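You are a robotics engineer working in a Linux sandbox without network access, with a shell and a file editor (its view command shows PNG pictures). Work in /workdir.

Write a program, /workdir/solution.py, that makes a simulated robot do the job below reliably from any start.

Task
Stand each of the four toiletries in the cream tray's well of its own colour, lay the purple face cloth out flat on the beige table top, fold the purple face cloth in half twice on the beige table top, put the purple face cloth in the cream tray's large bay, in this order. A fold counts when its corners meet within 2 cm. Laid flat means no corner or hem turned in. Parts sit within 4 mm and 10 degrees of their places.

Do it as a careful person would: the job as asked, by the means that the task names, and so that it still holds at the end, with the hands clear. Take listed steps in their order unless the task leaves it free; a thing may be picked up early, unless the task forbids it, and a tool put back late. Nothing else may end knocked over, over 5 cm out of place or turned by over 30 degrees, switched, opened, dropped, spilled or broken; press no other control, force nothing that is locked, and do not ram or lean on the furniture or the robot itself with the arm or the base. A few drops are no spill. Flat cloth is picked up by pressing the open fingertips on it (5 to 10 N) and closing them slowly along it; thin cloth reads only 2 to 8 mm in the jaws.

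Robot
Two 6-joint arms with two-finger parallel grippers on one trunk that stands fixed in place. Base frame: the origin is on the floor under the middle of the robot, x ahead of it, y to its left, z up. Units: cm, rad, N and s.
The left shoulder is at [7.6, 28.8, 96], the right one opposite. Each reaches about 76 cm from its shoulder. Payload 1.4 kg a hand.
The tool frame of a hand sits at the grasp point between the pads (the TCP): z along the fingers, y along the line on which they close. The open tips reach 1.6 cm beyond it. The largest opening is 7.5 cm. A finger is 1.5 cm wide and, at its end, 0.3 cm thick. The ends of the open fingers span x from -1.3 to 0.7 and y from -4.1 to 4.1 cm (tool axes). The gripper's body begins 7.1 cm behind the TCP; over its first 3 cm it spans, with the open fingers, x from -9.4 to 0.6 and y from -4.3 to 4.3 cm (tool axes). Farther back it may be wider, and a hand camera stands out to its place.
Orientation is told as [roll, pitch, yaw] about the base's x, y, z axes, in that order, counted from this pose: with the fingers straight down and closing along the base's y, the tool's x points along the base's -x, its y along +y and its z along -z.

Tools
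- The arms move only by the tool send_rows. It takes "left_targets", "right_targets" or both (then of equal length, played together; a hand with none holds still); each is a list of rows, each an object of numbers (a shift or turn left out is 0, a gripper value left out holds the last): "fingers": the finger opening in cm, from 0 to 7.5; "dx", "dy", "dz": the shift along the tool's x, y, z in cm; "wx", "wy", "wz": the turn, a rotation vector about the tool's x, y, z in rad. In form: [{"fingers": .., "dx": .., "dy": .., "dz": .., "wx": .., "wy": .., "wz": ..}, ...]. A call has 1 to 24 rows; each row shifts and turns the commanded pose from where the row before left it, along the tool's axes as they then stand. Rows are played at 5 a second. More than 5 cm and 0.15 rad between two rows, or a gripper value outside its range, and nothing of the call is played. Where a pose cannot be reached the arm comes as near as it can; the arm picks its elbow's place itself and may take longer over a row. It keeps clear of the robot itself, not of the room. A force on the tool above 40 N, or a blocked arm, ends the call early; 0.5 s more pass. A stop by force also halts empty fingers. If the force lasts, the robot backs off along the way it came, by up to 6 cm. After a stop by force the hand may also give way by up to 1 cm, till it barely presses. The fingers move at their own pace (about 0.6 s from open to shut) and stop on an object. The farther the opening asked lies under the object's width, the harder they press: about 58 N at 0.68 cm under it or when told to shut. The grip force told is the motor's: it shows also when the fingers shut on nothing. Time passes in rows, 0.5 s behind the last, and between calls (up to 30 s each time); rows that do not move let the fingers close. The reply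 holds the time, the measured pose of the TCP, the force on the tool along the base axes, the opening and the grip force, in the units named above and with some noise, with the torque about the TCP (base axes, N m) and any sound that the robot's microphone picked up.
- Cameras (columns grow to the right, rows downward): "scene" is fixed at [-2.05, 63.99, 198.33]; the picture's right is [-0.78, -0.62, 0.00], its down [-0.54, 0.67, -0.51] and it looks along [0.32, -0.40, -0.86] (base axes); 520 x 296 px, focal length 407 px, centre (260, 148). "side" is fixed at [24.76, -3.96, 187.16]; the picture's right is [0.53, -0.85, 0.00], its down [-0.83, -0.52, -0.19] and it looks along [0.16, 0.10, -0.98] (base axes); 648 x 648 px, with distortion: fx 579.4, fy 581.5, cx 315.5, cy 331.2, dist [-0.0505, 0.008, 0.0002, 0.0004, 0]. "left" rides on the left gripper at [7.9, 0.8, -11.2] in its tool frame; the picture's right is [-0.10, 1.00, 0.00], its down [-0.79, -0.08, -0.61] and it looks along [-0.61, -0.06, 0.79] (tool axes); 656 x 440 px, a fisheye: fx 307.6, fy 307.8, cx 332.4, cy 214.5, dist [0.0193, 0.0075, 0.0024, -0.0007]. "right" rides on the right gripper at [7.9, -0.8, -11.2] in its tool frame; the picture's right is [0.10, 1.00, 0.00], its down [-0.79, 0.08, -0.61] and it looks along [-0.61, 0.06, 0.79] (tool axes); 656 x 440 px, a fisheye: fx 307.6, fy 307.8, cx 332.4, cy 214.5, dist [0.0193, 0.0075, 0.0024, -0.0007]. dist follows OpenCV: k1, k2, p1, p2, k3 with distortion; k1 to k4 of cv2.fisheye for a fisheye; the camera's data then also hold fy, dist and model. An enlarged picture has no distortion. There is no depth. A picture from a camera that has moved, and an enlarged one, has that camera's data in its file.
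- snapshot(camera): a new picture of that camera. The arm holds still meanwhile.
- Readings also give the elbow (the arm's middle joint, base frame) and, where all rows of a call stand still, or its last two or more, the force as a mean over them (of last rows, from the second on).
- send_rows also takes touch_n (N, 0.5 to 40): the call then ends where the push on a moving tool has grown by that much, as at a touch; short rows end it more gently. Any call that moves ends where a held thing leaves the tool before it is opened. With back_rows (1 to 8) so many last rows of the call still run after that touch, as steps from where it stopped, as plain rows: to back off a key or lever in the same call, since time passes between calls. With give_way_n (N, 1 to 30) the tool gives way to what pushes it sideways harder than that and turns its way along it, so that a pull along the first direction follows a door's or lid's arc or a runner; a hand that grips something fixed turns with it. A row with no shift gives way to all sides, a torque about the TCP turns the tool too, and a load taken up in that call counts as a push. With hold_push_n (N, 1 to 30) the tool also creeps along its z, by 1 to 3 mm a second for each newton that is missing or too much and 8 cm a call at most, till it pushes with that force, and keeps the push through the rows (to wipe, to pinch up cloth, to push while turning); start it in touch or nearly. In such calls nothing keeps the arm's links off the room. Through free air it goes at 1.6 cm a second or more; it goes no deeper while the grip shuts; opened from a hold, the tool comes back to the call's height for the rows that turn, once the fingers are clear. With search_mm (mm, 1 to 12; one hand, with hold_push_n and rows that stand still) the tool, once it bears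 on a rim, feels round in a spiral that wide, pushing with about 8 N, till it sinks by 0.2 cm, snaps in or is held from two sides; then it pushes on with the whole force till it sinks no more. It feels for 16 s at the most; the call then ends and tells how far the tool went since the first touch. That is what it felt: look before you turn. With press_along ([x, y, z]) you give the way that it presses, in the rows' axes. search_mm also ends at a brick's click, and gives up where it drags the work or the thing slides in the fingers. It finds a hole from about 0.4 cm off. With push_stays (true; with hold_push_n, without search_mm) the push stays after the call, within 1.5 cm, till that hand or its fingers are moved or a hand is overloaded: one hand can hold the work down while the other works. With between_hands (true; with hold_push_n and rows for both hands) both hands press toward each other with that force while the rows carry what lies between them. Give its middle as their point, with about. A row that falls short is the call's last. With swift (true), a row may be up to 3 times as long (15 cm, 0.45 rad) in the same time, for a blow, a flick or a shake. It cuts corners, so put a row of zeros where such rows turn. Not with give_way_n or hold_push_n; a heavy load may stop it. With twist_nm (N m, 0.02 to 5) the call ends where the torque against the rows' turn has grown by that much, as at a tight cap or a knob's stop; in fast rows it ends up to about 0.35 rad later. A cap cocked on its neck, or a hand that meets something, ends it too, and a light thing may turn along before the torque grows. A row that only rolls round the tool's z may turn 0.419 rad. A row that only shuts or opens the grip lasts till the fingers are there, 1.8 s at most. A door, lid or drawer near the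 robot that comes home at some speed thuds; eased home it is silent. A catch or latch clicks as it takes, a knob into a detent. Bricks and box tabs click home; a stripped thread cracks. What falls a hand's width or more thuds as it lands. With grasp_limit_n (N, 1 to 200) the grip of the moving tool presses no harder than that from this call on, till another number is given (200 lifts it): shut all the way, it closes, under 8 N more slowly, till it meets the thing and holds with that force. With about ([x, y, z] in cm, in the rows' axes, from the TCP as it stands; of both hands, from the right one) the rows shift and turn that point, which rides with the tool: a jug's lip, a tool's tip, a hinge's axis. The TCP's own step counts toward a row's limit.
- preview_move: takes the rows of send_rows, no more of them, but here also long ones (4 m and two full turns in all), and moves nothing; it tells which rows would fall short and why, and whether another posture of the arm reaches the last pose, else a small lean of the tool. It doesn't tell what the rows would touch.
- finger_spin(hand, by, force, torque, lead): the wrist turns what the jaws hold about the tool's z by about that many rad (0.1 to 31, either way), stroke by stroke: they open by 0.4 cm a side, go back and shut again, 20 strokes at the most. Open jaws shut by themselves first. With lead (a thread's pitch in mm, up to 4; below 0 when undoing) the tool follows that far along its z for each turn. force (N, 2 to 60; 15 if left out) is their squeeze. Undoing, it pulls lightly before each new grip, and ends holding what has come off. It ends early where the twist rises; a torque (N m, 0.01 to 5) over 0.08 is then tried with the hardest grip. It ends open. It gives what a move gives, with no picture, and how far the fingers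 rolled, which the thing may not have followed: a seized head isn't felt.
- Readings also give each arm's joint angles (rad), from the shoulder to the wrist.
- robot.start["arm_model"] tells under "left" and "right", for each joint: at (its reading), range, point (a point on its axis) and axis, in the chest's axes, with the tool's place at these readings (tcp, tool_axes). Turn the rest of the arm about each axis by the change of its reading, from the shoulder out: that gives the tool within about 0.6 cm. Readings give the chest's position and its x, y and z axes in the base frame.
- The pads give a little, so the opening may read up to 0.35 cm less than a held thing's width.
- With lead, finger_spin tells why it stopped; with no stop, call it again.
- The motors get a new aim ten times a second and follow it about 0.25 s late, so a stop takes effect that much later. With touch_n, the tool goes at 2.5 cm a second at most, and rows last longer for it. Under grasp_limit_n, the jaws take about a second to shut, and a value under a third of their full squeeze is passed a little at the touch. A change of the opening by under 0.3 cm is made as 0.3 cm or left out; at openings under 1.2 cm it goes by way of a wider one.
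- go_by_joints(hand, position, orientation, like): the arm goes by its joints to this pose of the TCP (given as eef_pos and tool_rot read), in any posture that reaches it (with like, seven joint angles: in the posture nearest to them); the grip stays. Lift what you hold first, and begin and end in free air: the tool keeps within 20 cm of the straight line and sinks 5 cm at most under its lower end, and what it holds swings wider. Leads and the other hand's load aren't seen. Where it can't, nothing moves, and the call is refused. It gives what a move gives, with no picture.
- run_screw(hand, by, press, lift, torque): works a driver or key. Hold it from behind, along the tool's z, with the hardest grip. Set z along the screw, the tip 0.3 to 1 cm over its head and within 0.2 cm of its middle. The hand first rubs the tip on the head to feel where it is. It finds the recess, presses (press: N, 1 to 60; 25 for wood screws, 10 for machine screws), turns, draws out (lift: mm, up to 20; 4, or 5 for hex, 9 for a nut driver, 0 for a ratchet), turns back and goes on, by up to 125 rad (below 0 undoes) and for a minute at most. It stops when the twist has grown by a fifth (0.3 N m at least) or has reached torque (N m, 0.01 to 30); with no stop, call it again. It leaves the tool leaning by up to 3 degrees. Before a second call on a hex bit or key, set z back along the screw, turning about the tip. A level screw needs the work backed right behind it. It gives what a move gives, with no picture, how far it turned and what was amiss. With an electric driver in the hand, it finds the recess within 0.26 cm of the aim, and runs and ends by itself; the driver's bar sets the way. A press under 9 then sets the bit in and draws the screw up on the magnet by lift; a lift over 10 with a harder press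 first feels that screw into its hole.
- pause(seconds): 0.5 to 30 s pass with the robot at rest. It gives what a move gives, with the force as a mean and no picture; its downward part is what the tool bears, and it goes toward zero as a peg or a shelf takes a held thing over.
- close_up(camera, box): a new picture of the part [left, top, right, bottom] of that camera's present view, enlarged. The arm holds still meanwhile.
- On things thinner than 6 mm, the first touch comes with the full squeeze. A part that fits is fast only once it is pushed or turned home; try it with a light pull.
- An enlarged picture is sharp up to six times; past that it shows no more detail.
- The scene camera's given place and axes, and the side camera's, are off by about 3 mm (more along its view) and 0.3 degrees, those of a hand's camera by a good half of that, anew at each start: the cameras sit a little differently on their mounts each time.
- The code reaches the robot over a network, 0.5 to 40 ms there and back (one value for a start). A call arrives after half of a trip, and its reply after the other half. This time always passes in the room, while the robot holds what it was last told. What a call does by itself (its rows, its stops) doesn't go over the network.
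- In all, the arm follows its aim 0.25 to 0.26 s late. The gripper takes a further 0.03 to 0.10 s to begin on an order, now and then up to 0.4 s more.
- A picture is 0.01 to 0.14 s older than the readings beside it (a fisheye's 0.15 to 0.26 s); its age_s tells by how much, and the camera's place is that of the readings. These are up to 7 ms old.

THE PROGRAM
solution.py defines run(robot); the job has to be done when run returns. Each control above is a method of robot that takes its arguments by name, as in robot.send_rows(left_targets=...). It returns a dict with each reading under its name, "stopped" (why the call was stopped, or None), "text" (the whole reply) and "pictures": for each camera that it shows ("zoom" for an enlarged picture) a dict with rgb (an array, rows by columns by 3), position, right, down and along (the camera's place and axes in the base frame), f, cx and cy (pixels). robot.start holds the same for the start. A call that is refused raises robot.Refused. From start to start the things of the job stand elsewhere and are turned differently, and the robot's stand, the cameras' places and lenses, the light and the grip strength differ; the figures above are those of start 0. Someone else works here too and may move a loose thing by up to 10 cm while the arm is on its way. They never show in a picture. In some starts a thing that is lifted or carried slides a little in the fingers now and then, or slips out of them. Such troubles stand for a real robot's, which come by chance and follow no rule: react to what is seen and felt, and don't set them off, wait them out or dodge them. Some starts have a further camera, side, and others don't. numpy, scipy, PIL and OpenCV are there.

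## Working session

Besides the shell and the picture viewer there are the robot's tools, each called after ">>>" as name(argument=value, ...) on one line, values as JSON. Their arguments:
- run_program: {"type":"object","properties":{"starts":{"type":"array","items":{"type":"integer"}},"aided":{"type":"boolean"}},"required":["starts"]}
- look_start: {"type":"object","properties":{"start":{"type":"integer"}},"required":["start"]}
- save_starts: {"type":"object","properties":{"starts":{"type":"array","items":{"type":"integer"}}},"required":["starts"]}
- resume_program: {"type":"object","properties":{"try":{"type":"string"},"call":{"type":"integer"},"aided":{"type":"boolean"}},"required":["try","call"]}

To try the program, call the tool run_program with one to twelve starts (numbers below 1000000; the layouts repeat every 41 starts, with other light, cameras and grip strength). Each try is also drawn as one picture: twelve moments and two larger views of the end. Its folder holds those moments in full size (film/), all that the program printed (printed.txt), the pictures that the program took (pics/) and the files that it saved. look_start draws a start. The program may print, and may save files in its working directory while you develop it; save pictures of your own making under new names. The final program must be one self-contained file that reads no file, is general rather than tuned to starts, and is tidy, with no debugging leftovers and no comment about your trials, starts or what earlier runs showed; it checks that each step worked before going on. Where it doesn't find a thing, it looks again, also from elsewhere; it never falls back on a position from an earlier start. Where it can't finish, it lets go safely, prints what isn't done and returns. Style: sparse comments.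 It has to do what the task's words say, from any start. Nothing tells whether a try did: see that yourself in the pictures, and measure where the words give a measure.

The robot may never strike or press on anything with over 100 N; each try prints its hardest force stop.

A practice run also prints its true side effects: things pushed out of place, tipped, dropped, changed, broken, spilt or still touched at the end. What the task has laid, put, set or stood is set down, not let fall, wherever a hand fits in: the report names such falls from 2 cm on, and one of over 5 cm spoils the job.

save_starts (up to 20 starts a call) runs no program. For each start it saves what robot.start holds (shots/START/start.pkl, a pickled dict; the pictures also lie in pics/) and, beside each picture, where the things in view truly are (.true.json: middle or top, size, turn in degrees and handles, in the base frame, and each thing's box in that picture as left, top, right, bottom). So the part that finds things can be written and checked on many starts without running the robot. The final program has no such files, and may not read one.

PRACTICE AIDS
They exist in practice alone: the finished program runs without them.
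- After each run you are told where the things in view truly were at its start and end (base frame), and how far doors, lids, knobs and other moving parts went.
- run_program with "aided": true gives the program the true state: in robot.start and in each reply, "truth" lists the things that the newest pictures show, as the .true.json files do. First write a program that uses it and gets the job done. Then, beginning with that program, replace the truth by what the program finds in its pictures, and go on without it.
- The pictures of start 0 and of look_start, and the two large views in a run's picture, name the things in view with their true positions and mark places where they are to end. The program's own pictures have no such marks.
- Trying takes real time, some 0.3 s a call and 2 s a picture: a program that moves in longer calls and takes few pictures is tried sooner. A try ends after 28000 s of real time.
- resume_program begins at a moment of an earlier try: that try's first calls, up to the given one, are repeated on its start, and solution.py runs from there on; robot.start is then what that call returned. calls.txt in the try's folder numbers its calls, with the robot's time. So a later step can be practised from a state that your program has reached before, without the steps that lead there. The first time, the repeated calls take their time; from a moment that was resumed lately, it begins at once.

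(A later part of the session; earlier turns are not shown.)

```bash
cd /workdir && python3 dev/story.py $(ls runs | grep ^076 | grep -v "417\|429")
```

```text
start410 T(the blue one has moved) B@263.9 |269 o1:0.36 f0/N rim |293 o3:0.36 f0/N Pr0.0 Pr0.69 |332 o6:0.46 f0/N Pl0.34,r0.36 sprF |359 o9:0.99 f0/0 Pl0.61,r0.63 |397 o10:0.52 f1/1 [[-0.9,-1.2],[1.6,-1.7]] even(15.36,1.19) Sr0.63 L16.12 L15.29 |436 o11:0.27 f2/2 [[1.6,1.5],[-0.6,0.2],[0.1,-0.3]]=2.6 neat(15.32,14.56) |458 o12:0.27 f2/2 [[1.6,1.6],[-0.6,0.3],[0.0,-0.2]]=2.6 |477 o13:0.28 f2/2 [[1.6,1.6],[-0.6,0.2],[0.1,-0.3]]=2.6 Sl0.84 |526 o15:0.27 f2/N [[1.7,1.3],[-0.3,-1.3],[-0.1,-2.2]]=3.9 Pl0.48 |561 o17:0.37 f0/N Pl0.29,r0.38 sprF rim 

start412 B@172.8 |178 o1:0.34 f0/N rim |201 o2:0.34 f0/N Pr0.47 |228 o4:0.48 f0/N Pl0.23,r0.47 sprF |262 o7:1.0 f0/0 Pl0.7,r0.62 |296 o8:0.5 f1/1 [[-0.7,0.6],[-1.4,3.0]] even(15.34,0.96) Sr0.66 L16.23 L15.01 |327 o9:0.27 f2/2 [[-0.8,0.6],[-0.6,0.7],[-0.2,-0.3]]=1.1 neat(15.63,14.61) Sl0.86 |386 o11:0.24 f2/2 [[-0.6,-1.4],[-0.8,-1.7],[0.0,-1.3]]=1.9 rim 

start419 B@162.3 |168 o1:0.37 f0/N rim |190 o2:0.37 f0/N T(no free way for the right hand) |193 o3:0.37 f0/N Pl0.28 |222 o5:0.56 f0/N Pl0.5,r0.34 sprF |254 o8:0.99 f0/0 Pl0.4,r0.68 |285 o9:0.53 f1/1 [[-1.4,-1.1],[-0.2,-1.0]] even(15.6,1.37) Sl0.68 L14.98 |321 o10:0.28 f2/2 [[-0.2,1.0],[0.9,1.9],[0.6,-0.4]]=2.3 neat(15.93,14.98) Sl0.78 |361 o12:0.3 f2/N [[3.4,4.1],[3.7,6.2],[4.0,3.9]]=7.2 Pl0.71 Pl0.34 |417 o15:0.57 f0/N Pl0.5,r0.53 sprT |449 o18:0.74 f0/N Pl0.53,r0.22 sprF |483 o21:0.97 f0/0 Pl0.74,r0.78 |519 o22:0.51 f1/1 [[1.3,-0.7],[-0.4,-0.4]] even(14.65,0.59) Pl0.43,r0.37 sprF |553 o23:0.93 f0/N Pl0.4,r0.65 sprF rim 

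start423 B@274.2 |278 o1:0.4 f0/N rim |303 o3:0.4 f0/N Pr0.57 |331 o5:0.67 f0/N Pl0.39,r0.72 T(the cloth has left the fingers) |357 o8:0.42 f0/N Pl0.33,r0.51 sprF |390 o11:0.98 f0/0 Pl0.48,r0.66 |453 o12:0.51 f1/1 [[-0.9,0.3],[-0.8,0.3]] even(15.71,0.25) Pl0.0,r0.0 Pl0.0,r0.06 Pl0.45,r0.0 Pr0.18 T(the cloth has left the fingers) |510 o14:0.33 f1/N [[-1.1,6.4],[3.0,9.5]] Pr0.0 Pr0.24 T(the cloth has left the fingers) |545 o16:0.41 f0/N Pr0.0 Pr0.0 Pr0.0 Pr0.0 Pr0.0 Pr0.39 

start439 T(met something at the pink one) T(met something at the green one) T(the green one does not go into its well) T(the green one is not where it was) T(met something at the pink one) T(the blue one is not where it was) T(met something at the pink one) T(met something at the pink one) T(met something at the pink one) T(met something at the pink one) T(met something at the pink one) T(met something at the pink one) T(the green one has moved) T(met something at the pink one) T(met something at the pink one) T(met something at the pink one) T(met something at the pink one) T(the blue one is not where it was) T(met something at the pink one) T(met something at the pink one) T(met something at the pink one) T(met something at the pink one) T(met something at the pink one) T(met something at the pink one) T(met something at the pink one) T(met something at the pink one) T(met something at the pink one) T(met something at the pink one) T(met something at the pink one) T(met something at the pink one) T(met something at the pink one) T(met something at the pink one) T(met something at the pink one) T(met something at the pink one) B@783.0 

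start443 B@203.7 |209 o1:0.33 f0/N Pl0.26,r0.29 sprF |240 o4:0.99 f0/0 Pl0.6,r0.52 |273 o5:0.51 f1/1 [[-0.3,0.5],[-1.5,0.8]] even(15.48,0.75) Sr0.68 L15.73 |302 o6:0.27 f2/2 [[-0.4,0.6],[0.6,0.6],[1.0,-1.1]]=2.2 neat(15.53,14.82) Sl0.75 |347 o7:0.25 f2/N [[-0.7,-1.4],[-1.6,-1.7],[-1.5,-0.7]]=2.3 

start445 B@240.5 |245 o1:0.4 f0/N Pr0.38 |278 o3:0.7 f0/N Pl0.0,r0.32 Pl0.35 sprF |316 o7:0.94 f0/N Pl0.43,r0.7 sprT T(the cloth has left the fingers) |350 o10:1.0 f0/0 Pl0.62,r0.38 |382 o11:0.51 f1/1 [[1.3,1.6],[-1.3,1.8]] even(15.27,1.62) Sr0.49 L16.25 L15.53 |414 o12:0.27 f2/2 [[1.2,1.6],[1.2,1.7],[1.4,0.3]]=2.1 neat(15.83,14.81) Sl0.7 |456 o13:0.25 f2/2 [[1.5,1.0],[1.4,1.2],[0.6,0.0]]=1.8 

start446 T(stopped on the way: stopped in row 14 (left hand) T(a hand falls short: None) T(a hand falls short: None) T(no toiletry can be reached) T(a hand falls short: None) B@386.9 |391 o1:0.33 f0/N Pr0.56 |419 o3:0.58 f0/N Pl0.46,r0.39 sprF |453 o6:1.0 f0/0 Pl0.61,r0.61 |490 o7:0.52 f1/1 [[-1.4,0.4],[-0.6,0.7]] even(15.68,0.63) Sr0.61 L15.55 |524 o8:0.27 f2/2 [[-1.5,0.5],[-1.3,-0.3],[-1.2,-2.2]]=2.7 neat(15.98,15.0) Sl0.75 

start448 B@193.2 |198 o1:0.38 f0/N rim |220 o2:0.38 f0/N Pr0.42 |244 o4:0.59 f0/N Pl0.6,r0.68 sprF |275 o7:1.0 f0/0 Pl0.62,r0.36 |307 o8:0.51 f1/1 [[-0.8,0.9],[-1.6,0.8]] even(15.78,0.6) Sr0.78 L15.14 |337 o9:0.27 f2/2 [[-0.9,0.8],[-0.3,0.6],[0.2,-0.9]]=2.0 neat(15.82,14.68) Sl0.75 |391 o11:0.28 f2/2 [[-1.3,2.8],[-1.8,3.4],[-0.5,4.2]]=4.2 Pl0.39 |426 o13:0.28 f0/N Pl0.31,r0.7 sprF |473 o17:0.37 f0/N Pl0.7,r0.7 T(the cloth has left the fingers) |496 o20:0.38 f0/N Pl0.39,r0.6 sprF |529 o23:0.5 f0/N Pl0.52,r0.57 sprT rim 
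```

```bash
cd /workdir && for r in $(ls runs | grep "^07[26]"); do [ -f runs/$r/log.txt ] && echo $r $(grep BOTTLES runs/$r/log.txt | cut -c1-20) looks $(grep -c " look " runs/$r/log.txt) still $(grep -c still runs/$r/log.txt) big $(grep still runs/$r/log.txt | awk '$3>=0.3{printf "%s@%s ",$3,$1}'); done; cat src/g_toiletries.py
```

```text
072_start300 254.0 BOTTLES 162 {' looks 97 still 0 big
072_start301 287.3 BOTTLES 193 {' looks 99 still 0 big
072_start302 182.3 BOTTLES 123 {' looks 45 still 0 big
072_start303 279.5 BOTTLES 187 {' looks 92 still 0 big
072_start304 182.5 BOTTLES 125 {' looks 68 still 0 big
072_start305 206.7 BOTTLES 133 {' looks 65 still 0 big
072_start306 183.0 BOTTLES 128 {' looks 62 still 0 big
072_start307 173.4 BOTTLES 111 {' looks 55 still 0 big
072_start308 180.3 BOTTLES 127 {' looks 41 still 0 big
072_start309 155.8 BOTTLES 108 {' looks 60 still 0 big
072_start310 202.8 BOTTLES 132 {' looks 91 still 0 big
076_start410 263.9 BOTTLES 170 {' looks 90 still 90 big
076_start412 172.8 BOTTLES 117 {' looks 61 still 61 big
076_start417 180.4 BOTTLES 128 {' looks 55 still 56 big
076_start419 162.3 BOTTLES 108 {' looks 81 still 81 big
076_start423 274.2 BOTTLES 172 {' looks 77 still 77 big
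076_start429 199.1 BOTTLES 136 {' looks 45 still 45 big
076_start439 783.0 BOTTLES 371 {' looks 94 still 94 big
076_start443 203.7 BOTTLES 131 {' looks 52 still 52 big
076_start445 240.5 BOTTLES 145 {' looks 65 still 65 big
076_start446 386.9 BOTTLES 257 {' looks 77 still 82 big 0.87@240.4 0.83@310.3 1.26@334.1 0.41@357.8 0.79@379.4
076_start448 193.2 BOTTLES 124 {' looks 82 still 82 big


def grip_length(colour):
    return max(TOILETRIES[colour][1] - 3.0, 3.7)


def holds(colour, standing):
    """The ways to hold a toiletry: the fingers' angles to its axis, and its foot in tool axes."""
    if standing:
        leans, grip, deep = rad(np.arange(0, 56, 5)), grip_length(colour), 0.0
    else:
        r, h, _ = TOILETRIES[colour]
        leans, grip = (a.ravel() for a in np.meshgrid(rad(np.r_[-140:-34:5, 35:141:5]), [grip_length(colour) - 0.6, 0.45 * h, 1.8]))
        deep = max(2.3 - r, 0)
    return leans, np.c_[grip * np.sin(leans), 0 * leans, grip * np.cos(leans) + deep]


class Toiletries:
    """Finds the four toiletries and stands them in their wells."""

    def __init__(self, bot):
        self.bot, self.world = bot, bot.world
        self.cloth = np.zeros((0, 2))
        self.lost_at, self.failures = {}, collections.Counter()

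    def missing(self):
        held = {arm.held[0] for arm in self.bot.arms if arm.held}
        return set(TOILETRIES) - set(self.world.toiletries()) - held

    def note(self, view, may_lie=False):
        world = self.world
        for colour in sorted(self.missing() | {c for c, (_, axis) in world.loose.items() if upright(axis)}):
            found = (sighting if may_lie and colour not in world.loose else find_toiletry)(view, colour, world)
            if found is not None:
                world.loose[colour] = found
        v, u = np.nonzero(grown(view.colour('purple'), -4)[::4, ::4])
        xy = view.on_plane(np.c_[u, v] * 4.0, TABLE_Z + 1)
        self.cloth = np.r_[self.cloth, xy[(world.on_table(xy) > 0) & (norm(xy - view.origin[:2]) < 45)][::5]]

    def survey(self):
        bot, world, left, right = self.bot, self.world, self.bot.left, self.bot.right
        bot.move(right, right.pose[0] + [-5, 0, 1])
        bot.play({left: [(np.array([26, 26, 98.0]), tool(0.0)), (np.array([21, 45, 98.0]), tool(0.0))],
                  right: [(np.array([19, -33, 98.0]), tool(0.0)), (np.array([20, -22, 98.0]), tool(0.4))]}, rest=2)
        views = [bot.look(arm) for arm in bot.arms]
        for turned, ahead in ((0.0, 13), (-0.8, 14), (0.8, 16)):
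            targets = {arm: world.pose(name)[:2] if name in world.known else before_it
                       for arm, name, before_it in ((left, 'kit', [42, 45]), (right, 'red', [34, -12]))}
            views += bot.watch(targets, turned, ahead)
        world.leaflet = find_leaflet(views + bot.room_views[:1], world.pose('table'))
        for view in views:
            self.note(view)

    def hunt(self):
        """Looks over the table from place after place till everything is found."""
        for turned in (0.0, 0.7, -0.7):
            views = self.bot.scan([self.lost_at[c] for c in sorted(self.missing()) if c in self.lost_at], turned)
            while self.missing() or 'kit' not in self.world.known:
                view = next(views, None)
                if view is None:
                    break
                self.note(view, may_lie=True)
        if self.missing() or 'kit' not in self.world.known:
            raise Hopeless('not found: ' + (', '.join(f'the {c} toiletry' for c in sorted(self.missing())) or 'the cream tray'))

    def stances(self, arm, colour, goal, leans, feet, spare, stretch=0.0):
        """For each way of holding the toiletry, the cost and the best pose of the hand when the toiletry is at `goal`."""
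        foot, axis = goal
        if upright(axis):
            frame, spins = turn(arm.heading(foot) * UP), rad(np.arange(-135, 136, 15))
        else:
            frame, spins = turn(bearing(axis) * UP) @ turn([0, math.acos(axis[2]), 0]), np.array([0, np.pi])
        R = frame @ tool(*np.meshgrid(spins, leans))
        p, opening = foot - apply(R, feet[:, None]), min(2 * TOILETRIES[colour][0] + spare, 7.5)
        gap = arm.room(p, R, opening, [colour], 0.95 - stretch)
        for up, elbow in ((3, 0.88), (7, 0.72)):
            if (gap > 0.15).any():
                gap[gap > 0.15] = np.minimum(gap[gap > 0.15], arm.room(p[gap > 0.15] + up * UP, R[gap > 0.15], opening, [colour], elbow - stretch))
        slant = np.arccos(np.clip(-R[..., 2, 2], -1, 1))
        cost = 1.5 / (np.clip(gap, 0.15, 2.0) + 0.3) + 0.3 * np.abs(wrap(facing(R) - arm.heading(foot)))
        cost = np.where((gap > 0.15) & (slant < 1.0), cost + 0.7 * np.abs(slant - 0.2) + 6 * np.maximum(slant - 0.55, 0), np.inf)
        best = np.arange(len(leans)), cost.argmin(1)
        return cost[best], p[best], R[best]

    def plans(self, colour, at, goals):
        """(cost, goal, the hand's pose at the pick, arm) for carrying the toiletry from `at` to these goals."""
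        leans, feet = holds(colour, upright(at[1]))
        plans = []
        for arm in [arm for arm in self.bot.arms if norm(at[0][:2] - arm.kin.base) < 72]:
            cost, p, R = self.stances(arm, colour, at, leans, feet, 2.4)
            k = np.nonzero(np.isfinite(cost))[0]
            for goal in [goal for goal in goals if len(k) and norm(goal[0][:2] - arm.kin.base) < 72]:
                total = cost[k] + self.stances(arm, colour, goal, leans[k], feet[k], 1.2)[0]
                plans.append((total.min() + 0.7 * self.failures[colour, arm.name], goal, (p[k[total.argmin()]], R[k[total.argmin()]]), arm))
        return [plan for plan in plans if np.isfinite(plan[0])]

    def bare_places(self, colour, near=(34, 6)):
        """Places between the arms with nothing about them, the best first."""
        world = self.world
        xy = np.stack(np.mgrid[29:53:3.0, -18:32:3.0], -1).reshape(-1, 2)
        room = np.minimum(world.clearance(lifted(xy, 75.0), [colour]), world.on_table(xy))
        room = np.minimum(room, box_distance(within(world.pose('kit'), xy), KIT_HALF))
        if len(self.cloth):
            room = np.minimum(room, norm(xy[:, None] - self.cloth).min(1))
        cost, places = np.where(room > 4, norm(xy - near) / 10 - np.minimum(room, 10), np.inf), []
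        while len(places) < 4 and np.isfinite(cost.min()):
            places.append(xy[cost.argmin()])
            cost[norm(xy - places[-1]) < 5] = np.inf
        return places

    def options(self, colour):
        """Plans into the well, else to a place from which it can be reached, else to lay the toiletry more handily."""
        at, seat = self.world.loose[colour], (self.world.seat(colour), UP)
        r, h, _ = TOILETRIES[colour]
        found = self.plans(colour, at, [seat]) if upright(at[1]) else []
        if any(plan[0] < 3.5 for plan in found):
            return found
        spots = [xy for xy in self.bare_places(colour) if not upright(at[1]) or norm(xy - at[0][:2]) > 7]
        for cost, goal, *rest in self.plans(colour, at, [(lifted(xy, TABLE_Z), UP) for xy in spots]):
            onward = min((plan[0] for plan in self.plans(colour, goal, [seat])), default=20)
            found.append((cost + onward + 0.4, goal, *rest))
        if not found and not upright(at[1]):
            goals = [(lifted(xy - a * h / 2, TABLE_Z + r), lifted(a, 0)) for xy in spots[:2] for a in circle(12)]
            found = [(cost + 8 + 3 * goal[1][:2] @ unit(goal[0][:2] - arm.kin.base), goal, grasp, arm)
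                     for cost, goal, grasp, arm in self.plans(colour, at, goals)]
        return found

    def choose(self):
        """The next toiletry and its plan; the short ones go first, so that the tall ones are not in their way."""
        options = []
        for rank, colour in enumerate(TOILETRIES):
            if colour in self.world.loose and not any(option[0] < 3.0 + 0.3 * rank for option in options):
                options += [(cost + 0.3 * rank, colour, *rest) for cost, *rest in self.options(colour)]
        if not options:
            self.world.loose.clear()
            raise Trouble('no toiletry can be reached')
        return min(options, key=lambda option: option[0])[1:]

    def lose(self, colour, xy):
        self.world.loose.pop(colour, None)
        self.world.filled.discard(colour)
        self.lost_at[colour] = xy[:2]

    def pick(self, arm, colour, grasp):
        bot, world = self.bot, self.world
        (r, h, _), (foot, axis), (p, R) = TOILETRIES[colour], world.loose[colour], grasp
        wide = min(2 * r + 2.4, 7.5)
        bot.go({arm: (lifted(p, foot[2] + (h + 3.5 if upright(axis) else r + 4.5)), R)}, fingers=wide, rest=2)
        view = bot.look(arm)
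        seen = find_toiletry(view, colour, world, foot, 14, not upright(axis)) or sighting(view, colour, world, foot, 20)
        if seen is None:
            self.lose(colour, foot)
            raise Trouble(f'the {colour} one is not where it was')
        world.loose[colour] = seen
        if norm((seen[0] - foot)[:2]) > 1.5 or seen[1] @ axis < 0.97:
            raise Trouble(f'the {colour} one has moved')
        swing = turn(np.cross(axis, seen[1]) * UP)
        p, R = seen[0] + swing @ (p - foot), swing @ R
        if not bot.play({arm: [(lifted(p, arm.pose[0][2] - 0.7), R), (p, R)]}, step=2.0, rest=1):
            raise Trouble(f'met something at the {colour} one')
        if norm(arm.pose[0] - p) > 0.2:
            bot.settle(arm, p, R, 0.2)
        bot.grip([arm], 2 * r * CAP_SHARE - 0.9, rest=3)
        if abs(arm.opening - 2 * r + 0.1) > 0.45:
            bot.grip([arm], 7.5 if arm.opening > 2 * r else wide, rest=2)
            self.lose(colour, foot)
            raise Trouble(f'the fingers did not close on the {colour} one')
        arm.hold(colour, seen[0] + ((arm.pose[0] - seen[0] - seen[1] * grip_length(colour)) @ R[:, 1]) * R[:, 1], seen[1])
        del world.loose[colour]

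    def measure(self, arm, view):
        """Finds how the toiletry sits in the fingers; it may have slid or swung in them."""
        colour, foot, axis = arm.load()
        p, R = arm.pose
        fits = []
        for slid, swung in itertools.product((0, 0.7, 1.4, 2.1, -0.7), (0, -0.12, 0.12, -0.3, 0.3)):
            swing = turn(swung * R[:, 1])
            fit = fit_toiletry(view, colour, p + swing @ (foot - p) - slid * UP, swing @ axis, [0.3, 0.3, 0.3], 0.05, (FLANK, BASE, SHOULDER))
            fits.append((fit[2].sum() - 0.15 * norm(fit[0] - foot), *fit))
            if fits[0][3][[BASE, SHOULDER]].min() > 0.7 and fits[0][3][FLANK] > 0.3:
                break
        score, foot, axis, shares = max(fits, key=lambda f: f[0])
        trace('load', self.bot, arm, view, foot, axis, shares)
        if score > 1.0:
            arm.hold(colour, foot, axis)

    def stance(self, arm, goal):
        """The best axes for the hand that brings its load to `goal`, or None."""
        colour, foot, axis = arm.held
        for stretch in (0.0, 0.2):
            cost, _, R = self.stances(arm, colour, goal, np.array([math.atan2(-axis[0], -axis[2])]), foot[None], 1.2, stretch)
            if np.isfinite(cost[0]):
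                return R[0]
        return None

    @staticmethod
    def bringing(arm, foot, axis, R):
        """The tool pose nearest to the axes R at which the load has this foot and axis."""
        now = R @ arm.held[2]
        R = turn(unit(np.cross(now, axis)) * math.acos(min(now @ axis, 1.0))) @ R
        return foot - R @ arm.held[1], R

    def gate(self, arm, colour, R):
        """A pose near the well from which the camera sees its ring clear of the toiletry's foot."""
        r, seat = TOILETRIES[colour][0], self.world.seat(colour)
        sight = unit(R @ (arm.held[1] - CAMERA))
        across_sight = unit(np.cross(np.cross(sight, UP), sight))
        for up in (4.5, 6.5, 9, 12):
            shift = max(0.8 - (2 * r + 0.5) * sight[2] - (up - 1.75) * norm(sight[:2]), 0)
            pose = self.bringing(arm, seat + up * UP + shift * across_sight, UP, R)
            if arm.room(*pose, arm.opening, elbow=0.72, flying=True) > 0.7:
                return pose
        return self.bringing(arm, seat + 5.5 * UP, UP, R)

    def lower(self, arm, foot, axis, R):
        """Sets the load down; tells whether it got all the way."""
        self.bot.move(arm, *self.bringing(arm, foot + 0.5 * UP, axis, R), step=1.0, press=True)
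        self.bot.move(arm, *self.bringing(arm, foot - 0.5 * UP, axis, R), step=0.5, rest=1, press=True)
        return arm.load()[1][2] < foot[2] + 0.7

    def feel_for_well(self, arm, seat):
        down = arm.read_R.T @ -UP
        self.bot.send({arm: [{}] * 3}, hold_push_n=7, search_mm=6, press_along=down.tolist())
        arm.aim = None
        return arm.load()[1][2] < seat[2] + 0.7

    def let_go(self, arm):
        colour, foot, axis = arm.load()
        r, h, _ = TOILETRIES[colour]
        self.bot.move(arm, arm.pose[0] - 0.1 * UP)
        self.bot.grip([arm], 2 * r + 1.2, rest=2)
        arm.held = None
        self.bot.rise({arm: foot[2] + (h + 3.5 if upright(axis) else r + 4.5)}, step=2.5, rest=2)
        return self.bot.look(arm)

    def line_up(self, arm, colour, R):
        """Brings the load just over its ring; False if the tray has moved."""
        bot, world = self.bot, self.world
        bot.go({arm: self.bringing(arm, world.seat(colour) + 3.6 * UP, UP, R)}, rest=0)
        for _ in range(3):
            goal = lifted(world.seat(colour), RING_Z + 0.7)
            bot.settle(arm, *self.bringing(arm, goal, UP, R), 0.07)
            bot.look(arm)
            if norm((world.seat(colour) - goal)[:2]) > 1.2:
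                return False
            if norm((arm.load()[1] - world.seat(colour))[:2]) < 0.1:
                break
        return True

    def insert(self, arm):
        bot, world, colour = self.bot, self.world, arm.held[0]
        for attempt in range(5):
            seat = world.seat(colour)
            R = self.stance(arm, (seat, UP))
            if R is None:
                break
            bot.make_way(arm, seat)
            bot.go({arm: self.gate(arm, colour, R)}, rest=2)
            view = bot.look(arm)
            self.measure(arm, view)
            if 'kit' not in view.confirms and attempt % 2 == 0:
                bot.watch({arm: world.pose('kit')[:2]})
                continue
            if norm(world.seat(colour) - seat) > 2 or not (self.line_up(arm, colour, R) or attempt == 4):
                continue
            if self.lower(arm, world.seat(colour), UP, R) or self.feel_for_well(arm, world.seat(colour)):
                world.filled.add(colour)
                if not is_seated(self.let_go(arm), colour, world):
                    self.check_wells([colour])
                return
            bot.rise({arm: arm.pose[0][2] + 2})
        raise Trouble(f'the {colour} one does not go into its well')

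    def set_down(self, arm, goal):
        (foot, axis), colour = goal, arm.held[0]
        R = self.stance(arm, goal)
        if R is None:
            raise Trouble(f'the {colour} one cannot be set down there')
        self.bot.make_way(arm, foot)
        self.bot.go({arm: self.bringing(arm, foot + 3 * UP, axis, R)}, rest=2)
        self.measure(arm, self.bot.look(arm))
        self.lower(arm, foot, axis, R)
        self.world.loose[colour] = goal
        view = self.let_go(arm)
        seen = find_toiletry(view, colour, self.world, foot, 5, not upright(axis)) or sighting(view, colour, self.world, foot, 20)
        self.world.loose[colour] = seen or goal

    def put_aside(self, arm):
        """Sets the load down on a bare place, upright if the hold allows it; failing that, where it is."""
        colour = arm.held[0]
        r, h, _ = TOILETRIES[colour]
        spots = self.bare_places(colour)
        goals = [(lifted(xy, TABLE_Z), UP) for xy in spots]
        goals += [(lifted(xy - a * h / 2, TABLE_Z + r), lifted(a, 0)) for xy in spots for a in circle(12)]
        goal = next((goal for goal in goals if self.stance(arm, goal) is not None), None)
        self.failures[colour, 'aside'] += 1
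        if goal is not None and self.failures[colour, 'aside'] % 3:
            return self.set_down(arm, goal)
        hull = cylinder(*arm.load(), 0)
        drop = hull[:, 2].min() - self.world.ground(hull.mean(0))
        self.bot.move(arm, arm.pose[0] - (drop + 0.3) * UP, step=1.0, rest=1, touch_n=12)
        self.lose(colour, arm.pose[0])
        self.let_go(arm)

    def free_hands(self):
        for arm in self.bot.arms:
            if arm.held and arm.holds():
                self.put_aside(arm)
            elif arm.held:
                self.lose(arm.held[0], arm.pose[0])
                arm.held = None

    def check_wells(self, colours):
        """Looks at the wells from up to three sides, and takes a toiletry that none shows seated for lost."""
        for turned in (0.0, 0.9, -0.9):
            if colours:
                view, = self.bot.watch({self.bot.left: np.mean([self.world.seat(c)[:2] for c in colours], 0)}, turned, 15)
                colours = [c for c in colours if not is_seated(view, c, self.world)]
        for colour in colours:
            self.lose(colour, self.world.seat(colour))
        return not colours

    def step(self):
        """Does the next thing; True once all four stand in their wells."""
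        self.free_hands()
        if len(self.world.filled) == len(TOILETRIES):
            return self.check_wells(sorted(TOILETRIES))
        self.hunt()
        colour, goal, grasp, arm = self.choose()
        trace('carry', self.bot, colour, arm.name, goal[0], goal[1], np.degrees(np.arccos(-grasp[1][2, 2])))
        to_well = norm(goal[0] - self.world.seat(colour)) < 1
        self.failures[colour, arm.name] += 1
        self.bot.make_way(arm, grasp[0], goal[0])
        self.pick(arm, colour, grasp)
        if to_well:
            self.insert(arm)
        else:
            self.set_down(arm, goal)
        self.failures[colour, arm.name] -= 1
        return False
```

```bash
cd /workdir && grep -v "still" runs/076_start439/log.txt | head -120 | cut -c1-220
```

```text
  1.2   send 1 [('r', 2, [22.4, -1.07, 99.07], 7.49, [3.0, 3.0, 2.0])] 
  4.9   send 2 [('l', 16, [20.89, 45.08, 98.25], 7.49, [-3.0, -2.0, -2.0]), ('r', 16, [19.72, -21.83, 98.03], 7.49, [-1.0, -1.0, -2.0])] 
  4.9  look 1 left [42] {'kit'} kit [36.12 51.9   4.88] red [0. 0. 0.] sl [-0.   0.1  0.1  0.  -0.   0. ] real 11
  4.9  look 2 right [41] {'red'} kit [36.07 52.12  4.88] red [ 25.5  -12.22  -0.04] sl [-0.   0.   0.   0.   0.1 -0. ] real 15
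  8.7   send 5 [('l', 8, [32.18, 49.03, 97.72], 7.49, [-1.0, -1.0, -0.0]), ('r', 8, [21.92, -15.86, 97.92], 7.49, [-1.0, -1.0, -0.0])] 
  8.7  look 3 left [50] {'kit'} kit [36.19 52.11  4.88] red [ 25.48 -12.32  -0.04] sl [-0.1  0.   0.1  0.1 -0.  -0. ] real 20
  8.7  look 4 right [39] {'red'} kit [36.19 52.13  4.88] red [ 26.19 -12.31  -0.04] sl [-0.  -0.1 -0.   0.1  0.1  0. ] real 23
 11.9   send 8 [('l', 8, [30.13, 52.92, 97.91], 7.49, [3.0, 3.0, 2.0]), ('r', 8, [19.98, -11.81, 97.95], 7.49, [-1.0, -2.0, -1.0])] 
 11.9  look 5 left [46, 43] {'kit'} kit [36.22 52.12  4.88] red [ 26.19 -12.47  -0.04] sl [ 0.   0.1  0.   0.1 -0.1  0. ] real 30
 11.9  look 6 right [28] {'red'} kit [36.22 52.1   4.88] red [ 26.28 -12.55  -0.04] sl [ 0.1  0.   0.  -0.  -0.  -0. ] real 32
 16.6   send 11 [('l', 15, [35.12, 44.28, 98.0], 7.49, [2.0, 2.0, 1.0]), ('r', 15, [25.77, -20.49, 98.04], 7.49, [-0.0, 1.0, 0.0])] 
 16.6  look 7 left [30, 20] {'kit'} kit [36.41 52.15  4.88] red [ 26.28 -12.58  -0.04] sl [-0.2 -0.1  0.   0.1  0.  -0. ] real 41
 16.6  look 8 right [43, 39] {'red'} kit [36.38 52.18  4.88] red [ 26.62 -12.41  -0.03] sl [ 0.  -0.  -0.  -0.1  0.1 -0.1] real 44
 16.6 carry 13 pink left [34.25 41.68 74.4 ] [0. 0. 1.] 25.0
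 24.8   send 14 [('r', 24, [16.24, -46.07, 98.89], 7.49, [-2.0, 4.0, -3.0])] 
 30.4   send 15 [('l', 24, [34.23, 4.71, 91.04], 7.49, [-1.0, 3.0, -1.0])] 
 33.3   send 16 [('l', 12, [22.8, -8.4, 83.25], 7.49, [0.0, -0.0, 1.0])] 
 33.3  look 9 left [41] set() kit [36.42 52.05  4.88] red [ 26.61 -12.62  -0.03] sl [-0.  -0.1  0.   0.   0.3 -0.1] real 70
 34.8   send 18 [('l', 5, [22.08, -8.35, 82.54], 7.49, [1.0, 1.0, 1.0])] row 2 (row 2: the arm would meet the robot's body; short by 1.4 cm and 0.0 rad)
 34.8 TROUBLE 18 met something at the pink one 
 34.8 carry 18 green left [26.69 40.26 74.4 ] [0. 0. 1.] 30.0
 40.0   send 19 [('l', 11, [22.41, -16.19, 85.41], 5.21, [-1.0, 2.0, 1.0])] 
 40.0  look 10 left [40] set() kit [36.36 52.02  4.88] red [ 26.6  -12.69  -0.03] sl [ 0.1 -0.   0.  -0.   0.2 -0.2] real 85
 41.6   send 21 [('l', 6, [21.2, -16.47, 82.48], 5.21, [-2.0, 7.0, 2.0])] row 3 (row 3: the arm would meet the robot's body; short by 1.2 cm and 0.0 rad)
 41.6 TROUBLE 21 met something at the green one 
 41.6 carry 21 green left [26.61 40.25 74.4 ] [0. 0. 1.] 5.0
 48.5   send 22 [('l', 20, [20.92, -16.78, 85.22], 5.21, [-1.0, 1.0, 1.0])] 
 48.5  look 11 left [15] set() kit [36.36 52.02  4.88] red [ 26.6  -12.73  -0.03] sl [-0.1  0.   0.   0.   0.   0. ] real 101
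 50.5   send 24 [('l', 5, [21.57, -16.47, 78.93], 5.21, [-0.0, 2.0, 1.0])] 
 52.1   send 25 [('l', 4, [21.61, -16.45, 78.86], 2.71, [-1.0, 3.0, 1.0])] 
 57.6   send 26 [('l', 24, [39.88, 10.71, 82.79], 2.71, [4.0, -3.0, -2.0])] 
 61.8   send 27 [('l', 18, [28.19, 41.15, 84.2], 2.71, [2.0, 0.0, -3.0])] 
 61.8  look 12 left [29] {'kit'} kit [36.29 52.05  4.88] red [ 26.59 -12.76  -0.03] sl [ 0.1  0.1  0.  -0.1  0.   0. ] real 129
 61.8  load green off [2.52 1.06] z 77.85 tilt [-19.4   -7.35] moved [ 1.03  0.3  -1.81] share [0.87 0.71 1.   0.  ] true [1.64 0.75] [79.7, 87.2] 2
 63.8   send 29 [('l', 3, [28.17, 40.98, 84.25], 2.71, [-2.0, -0.0, -1.0])] 
 64.8   send 30 [('l', 2, [28.1, 41.05, 83.95], 2.71, [-1.0, -0.0, 4.0])] 
 65.7   send 31 [('l', 2, [28.13, 41.06, 83.86], 2.71, [-2.0, -2.0, 10.0])] 
 66.6   send 32 [('l', 2, [28.61, 41.23, 83.44], 2.71, [-1.0, -1.0, 14.0])] 
 67.6   send 33 [('l', 2, [29.08, 41.37, 83.02], 2.67, [2.0, 0.0, 16.0])] 
 67.6  look 13 left [38] {'kit'} kit [36.28 52.13  4.88] red [ 26.59 -12.76  -0.03] sl [ 0.2 -0.1 -0.1 -0.2 -0.1  0.1] real 145
 69.0   send 35 [('l', 2, [29.14, 41.52, 82.82], 2.67, [4.0, 0.0, 19.0])] 
 69.9   send 36 [('l', 2, [28.04, 40.39, 82.54], 2.71, [6.0, -1.0, 15.0])] 
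 70.8   send 37 [('l', 2, [28.11, 40.49, 82.67], 2.71, [5.0, -1.0, 14.0])] 
 71.8   send 38 [('l', 2, [28.06, 40.52, 82.7], 2.71, [8.0, -2.0, 12.0])] 
 71.8  look 14 left [41] {'kit'} kit [36.18 52.19  4.88] red [ 26.59 -12.77  -0.03] sl [ 0.4 -0.  -0.2 -0.3 -0.4 -0.1] real 158
 73.2   send 40 [('l', 2, [28.02, 40.5, 82.85], 2.71, [7.0, -3.0, 11.0])] 
 74.2   send 41 [('l', 2, [27.93, 40.62, 82.94], 2.71, [9.0, -2.0, 8.0])] 
 75.2   send 42 [('l', 2, [25.5, 41.01, 82.53], 2.71, [2.0, -1.0, -1.0])] stopped in row 2 (left hand): the force on the tool passed its limit at 40 N (the readings are from after the 
 75.2  look 15 left [37] {'kit'} kit [36.18 52.23  4.88] red [ 26.59 -12.79  -0.03] sl [ 0.1  0.1 -0.  -0.2 -0.3  0.1] real 167
 76.9   send 44 [('l', 3, [25.74, 40.91, 81.84], 2.71, [-4.0, 0.0, 2.0])] 
 78.0   send 45 [('l', 3, [25.78, 40.91, 81.63], 2.71, [-2.0, 1.0, 6.0])] 
 94.8   send 46 [('l', 3, [25.57, 41.17, 81.31], 2.71, [-0.0, 1.0, 9.0])] 
 95.5   send 47 [('l', 1, [25.5, 41.16, 81.56], 2.71, [-0.0, -2.0, -2.0])] 
 97.6   send 48 [('l', 7, [31.25, 42.76, 85.63], 2.71, [-3.0, -1.0, -2.0])] 
 97.6  look 16 left [45] {'kit'} kit [36.19 52.22  4.88] red [ 26.6  -12.82  -0.03] sl [-0.2  0.2 -0.  -0.2  0.1 -0. ] real 219
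 97.6  load green off [3.7  1.85] z 79.57 tilt [-1.88 -0.49] moved [ 0.02 -0.04  0.25] share [0.92 1.   1.   0.  ] true [4.74 2.18] [80.9, 88.8] 22
 99.1   send 50 [('l', 2, [27.61, 40.8, 83.68], 2.71, [2.0, 1.0, -3.0])] 
100.0   send 51 [('l', 2, [27.87, 41.16, 83.07], 2.71, [-0.0, -2.0, -0.0])] 
101.0   send 52 [('l', 2, [27.88, 41.16, 83.06], 2.71, [0.0, -2.0, 2.0])] 
101.9   send 53 [('l', 2, [27.86, 41.17, 83.03], 2.71, [0.0, -0.0, 3.0])] 
102.9   send 54 [('l', 2, [27.82, 41.17, 83.0], 2.71, [-1.0, -0.0, 5.0])] 
102.9  look 17 left [41] {'kit'} kit [36.19 52.24  4.88] red [ 26.6  -12.82  -0.03] sl [ 0.   0.   0.  -0.1 -0.   0.1] real 232
104.3   send 56 [('l', 2, [27.88, 41.19, 82.97], 2.67, [-2.0, -1.0, 6.0])] 
105.3   send 57 [('l', 2, [27.88, 41.19, 82.93], 2.67, [1.0, 1.0, 8.0])] 
106.2   send 58 [('l', 2, [27.91, 41.19, 82.91], 2.67, [3.0, 1.0, 9.0])] 
107.1   send 59 [('l', 2, [27.86, 41.2, 82.88], 2.71, [2.0, 0.0, 9.0])] 
107.1  look 18 left [38] {'kit'} kit [36.18 52.27  4.88] red [ 26.6  -12.82  -0.03] sl [ 0.1 -0.  -0.  -0.   0.   0.1] real 244
108.6   send 61 [('l', 2, [27.86, 41.17, 82.88], 2.71, [0.0, 0.0, 11.0])] 
109.6   send 62 [('l', 2, [27.87, 41.16, 82.89], 2.71, [-0.0, 1.0, 12.0])] 
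110.5   send 63 [('l', 2, [27.86, 41.2, 82.88], 2.71, [2.0, -1.0, 12.0])] 
111.5   send 64 [('l', 2, [27.83, 41.2, 82.84], 2.71, [3.0, 1.0, 14.0])] 
111.5  look 19 left [41] {'kit'} kit [36.16 52.29  4.88] red [ 26.6  -12.82  -0.03] sl [ 0.1 -0.1 -0.  -0.  -0.   0. ] real 254
113.0   send 66 [('l', 3, [27.87, 41.31, 82.52], 2.71, [1.0, -1.0, 26.0])] 
114.2   send 67 [('l', 3, [28.07, 41.49, 82.01], 2.71, [3.0, -0.0, 29.0])] 
130.9   send 68 [('l', 3, [26.69, 42.07, 81.0], 2.67, [2.0, 1.0, 9.0])] 
131.7   send 69 [('l', 1, [26.51, 41.78, 82.78], 2.67, [-2.0, -0.0, -4.0])] 
133.5   send 70 [('l', 6, [31.63, 41.43, 85.67], 2.67, [-3.0, -0.0, -2.0])] 
133.5  look 20 left [44] {'kit'} kit [36.15 52.24  4.87] red [ 26.6  -12.83  -0.03] sl [-0.2  0.1 -0.1 -0.2  0.1 -0. ] real 300
133.5  load green off [3.89 0.85] z 79.8 tilt [-0.48 -0.36] moved [0.01 0.03 0.12] share [1. 1. 1. 0.] true [5.14 0.88] [80.9, 88.9] 23
135.0   send 72 [('l', 2, [27.76, 40.66, 83.66], 2.67, [6.0, 1.0, -3.0])] 
135.9   send 73 [('l', 2, [27.84, 40.9, 82.81], 2.67, [0.0, -1.0, 0.0])] 
136.9   send 74 [('l', 2, [27.68, 40.74, 82.48], 2.67, [0.0, 0.0, -2.0])] 
137.9   send 75 [('l', 2, [27.77, 40.7, 82.57], 2.67, [-6.0, -2.0, -1.0])] 
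138.8   send 76 [('l', 2, [27.83, 40.84, 82.56], 2.67, [-2.0, -1.0, -1.0])] 
138.8  look 21 left [20] {'kit'} kit [36.11 52.25  4.87] red [ 26.61 -12.84  -0.03] sl [-0.   0.2 -0.  -0.1 -0.   0. ] real 312
140.2   send 78 [('l', 2, [27.76, 40.8, 82.55], 2.67, [2.0, 1.0, -2.0])] 
141.2   send 79 [('l', 2, [27.74, 40.81, 82.55], 2.67, [1.0, -0.0, -1.0])] 
142.1   send 80 [('l', 2, [27.74, 40.75, 82.62], 2.67, [0.0, 0.0, -2.0])] 
142.1  look 22 left [22] {'kit'} kit [36.11 52.25  4.87] red [ 26.61 -12.85  -0.03] sl [-0.2  0.2  0.  -0.1  0.   0.1] real 321
143.5   send 82 [('l', 2, [27.93, 40.89, 81.9], 2.67, [-0.0, 0.0, 6.0])] 
144.7   send 83 [('l', 3, [28.03, 40.94, 81.74], 2.67, [-1.0, 0.0, 12.0])] 
152.9   send 84 [('l', 3, [26.89, 40.3, 81.2], 2.67, [-1.0, -0.0, 8.0])] stopped in row 3 (left hand): it sank and bears again, or is held from two sides; the commanded pose is now th
153.7   send 85 [('l', 1, [26.88, 40.23, 82.59], 2.67, [1.0, -0.0, -3.0])] 
155.3   send 86 [('l', 5, [31.65, 41.45, 85.3], 2.67, [-3.0, -2.0, -2.0])] 
155.3  look 23 left [43] {'kit'} kit [36.11 52.25  4.87] red [ 26.61 -12.84  -0.03] sl [ 0.   0.1 -0.  -0.1  0.1 -0. ] real 348
155.3  load green off [3.99 0.78] z 79.57 tilt [-0.83 -0.41] moved [-0.02  0.03  0.12] share [1. 1. 1. 0.] true [5.24 0.78] [80.6, 88.5] 23
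156.8   send 88 [('l', 2, [28.09, 40.72, 83.7], 2.67, [5.0, 2.0, -3.0])] 
157.7   send 89 [('l', 2, [27.56, 40.56, 82.59], 2.67, [-0.0, 0.0, -2.0])] 
158.7   send 90 [('l', 2, [27.66, 40.69, 82.52], 2.67, [0.0, -0.0, -2.0])] 
159.6   send 91 [('l', 2, [27.66, 40.76, 82.44], 2.67, [-0.0, -0.0, -1.0])] 
160.5   send 92 [('l', 2, [27.81, 40.81, 82.5], 2.67, [-1.0, -1.0, -2.0])] 
160.5  look 24 left [19] {'kit'} kit [36.1  52.27  4.87] red [ 26.61 -12.85  -0.03] sl [-0.   0.1  0.  -0.1  0.   0. ] real 360
162.0   send 94 [('l', 2, [27.93, 40.83, 82.5], 2.67, [0.0, -0.0, -1.0])] 
162.9   send 95 [('l', 2, [27.7, 40.76, 82.46], 2.67, [1.0, -1.0, -2.0])] 
163.8   send 96 [('l', 2, [27.69, 40.72, 82.56], 2.67, [2.0, 0.0, -3.0])] 
164.8   send 97 [('l', 2, [27.79, 40.79, 82.52], 2.67, [1.0, 1.0, -1.0])] 
164.8  look 25 left [21] {'kit'} kit [36.09 52.27  4.87] red [ 26.61 -12.86  -0.03] sl [-0.2  0.1  0.  -0.1  0.1  0. ] real 371
166.2   send 99 [('l', 2, [26.98, 40.52, 81.23], 2.67, [-2.0, -0.0, 1.0])] 
167.4   send 100 [('l', 3, [26.69, 40.45, 80.81], 2.67, [-2.0, -1.0, 5.0])] 
184.3   send 101 [('l', 3, [26.91, 40.65, 80.87], 2.67, [-1.0, -1.0, 9.0])] 
185.1   send 102 [('l', 1, [27.39, 40.69, 81.46], 2.67, [-4.0, -0.0, -1.0])] 
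186.7   send 103 [('l', 5, [32.34, 41.95, 84.9], 2.67, [-0.0, 1.0, -1.0])] 
186.7  look 26 left [43] {'kit'} kit [36.12 52.25  4.87] red [ 26.62 -12.86  -0.03] sl [-0.2  0.   0.  -0.1  0.1 -0. ] real 422
186.7  load green off [4.83 1.46] z 79.5 tilt [-3.52 -1.77] moved [-0.02 -0.05  0.37] share [1. 1. 1. 0.] true [5.94 1.38] [80.2, 88.2] 20
188.2   send 105 [('l', 2, [27.76, 40.75, 83.32], 2.67, [6.0, 1.0, -4.0])] 
189.1   send 106 [('l', 2, [27.79, 40.72, 82.31], 2.67, [0.0, 0.0, -1.0])] 
190.1   send 107 [('l', 2, [27.78, 40.73, 82.07], 2.67, [1.0, -1.0, -3.0])] 
191.0   send 108 [('l', 2, [27.79, 40.71, 82.08], 2.67, [-0.0, -1.0, -2.0])] 
191.9   send 109 [('l', 2, [27.85, 40.74, 82.08], 2.67, [0.0, -0.0, -3.0])] 
191.9  look 27 left [12] {'kit'} kit [36.1  52.26  4.87] red [ 26.62 -12.87  -0.03] sl [ 0.   0.1  0.  -0.1  0.   0.1] real 434
```

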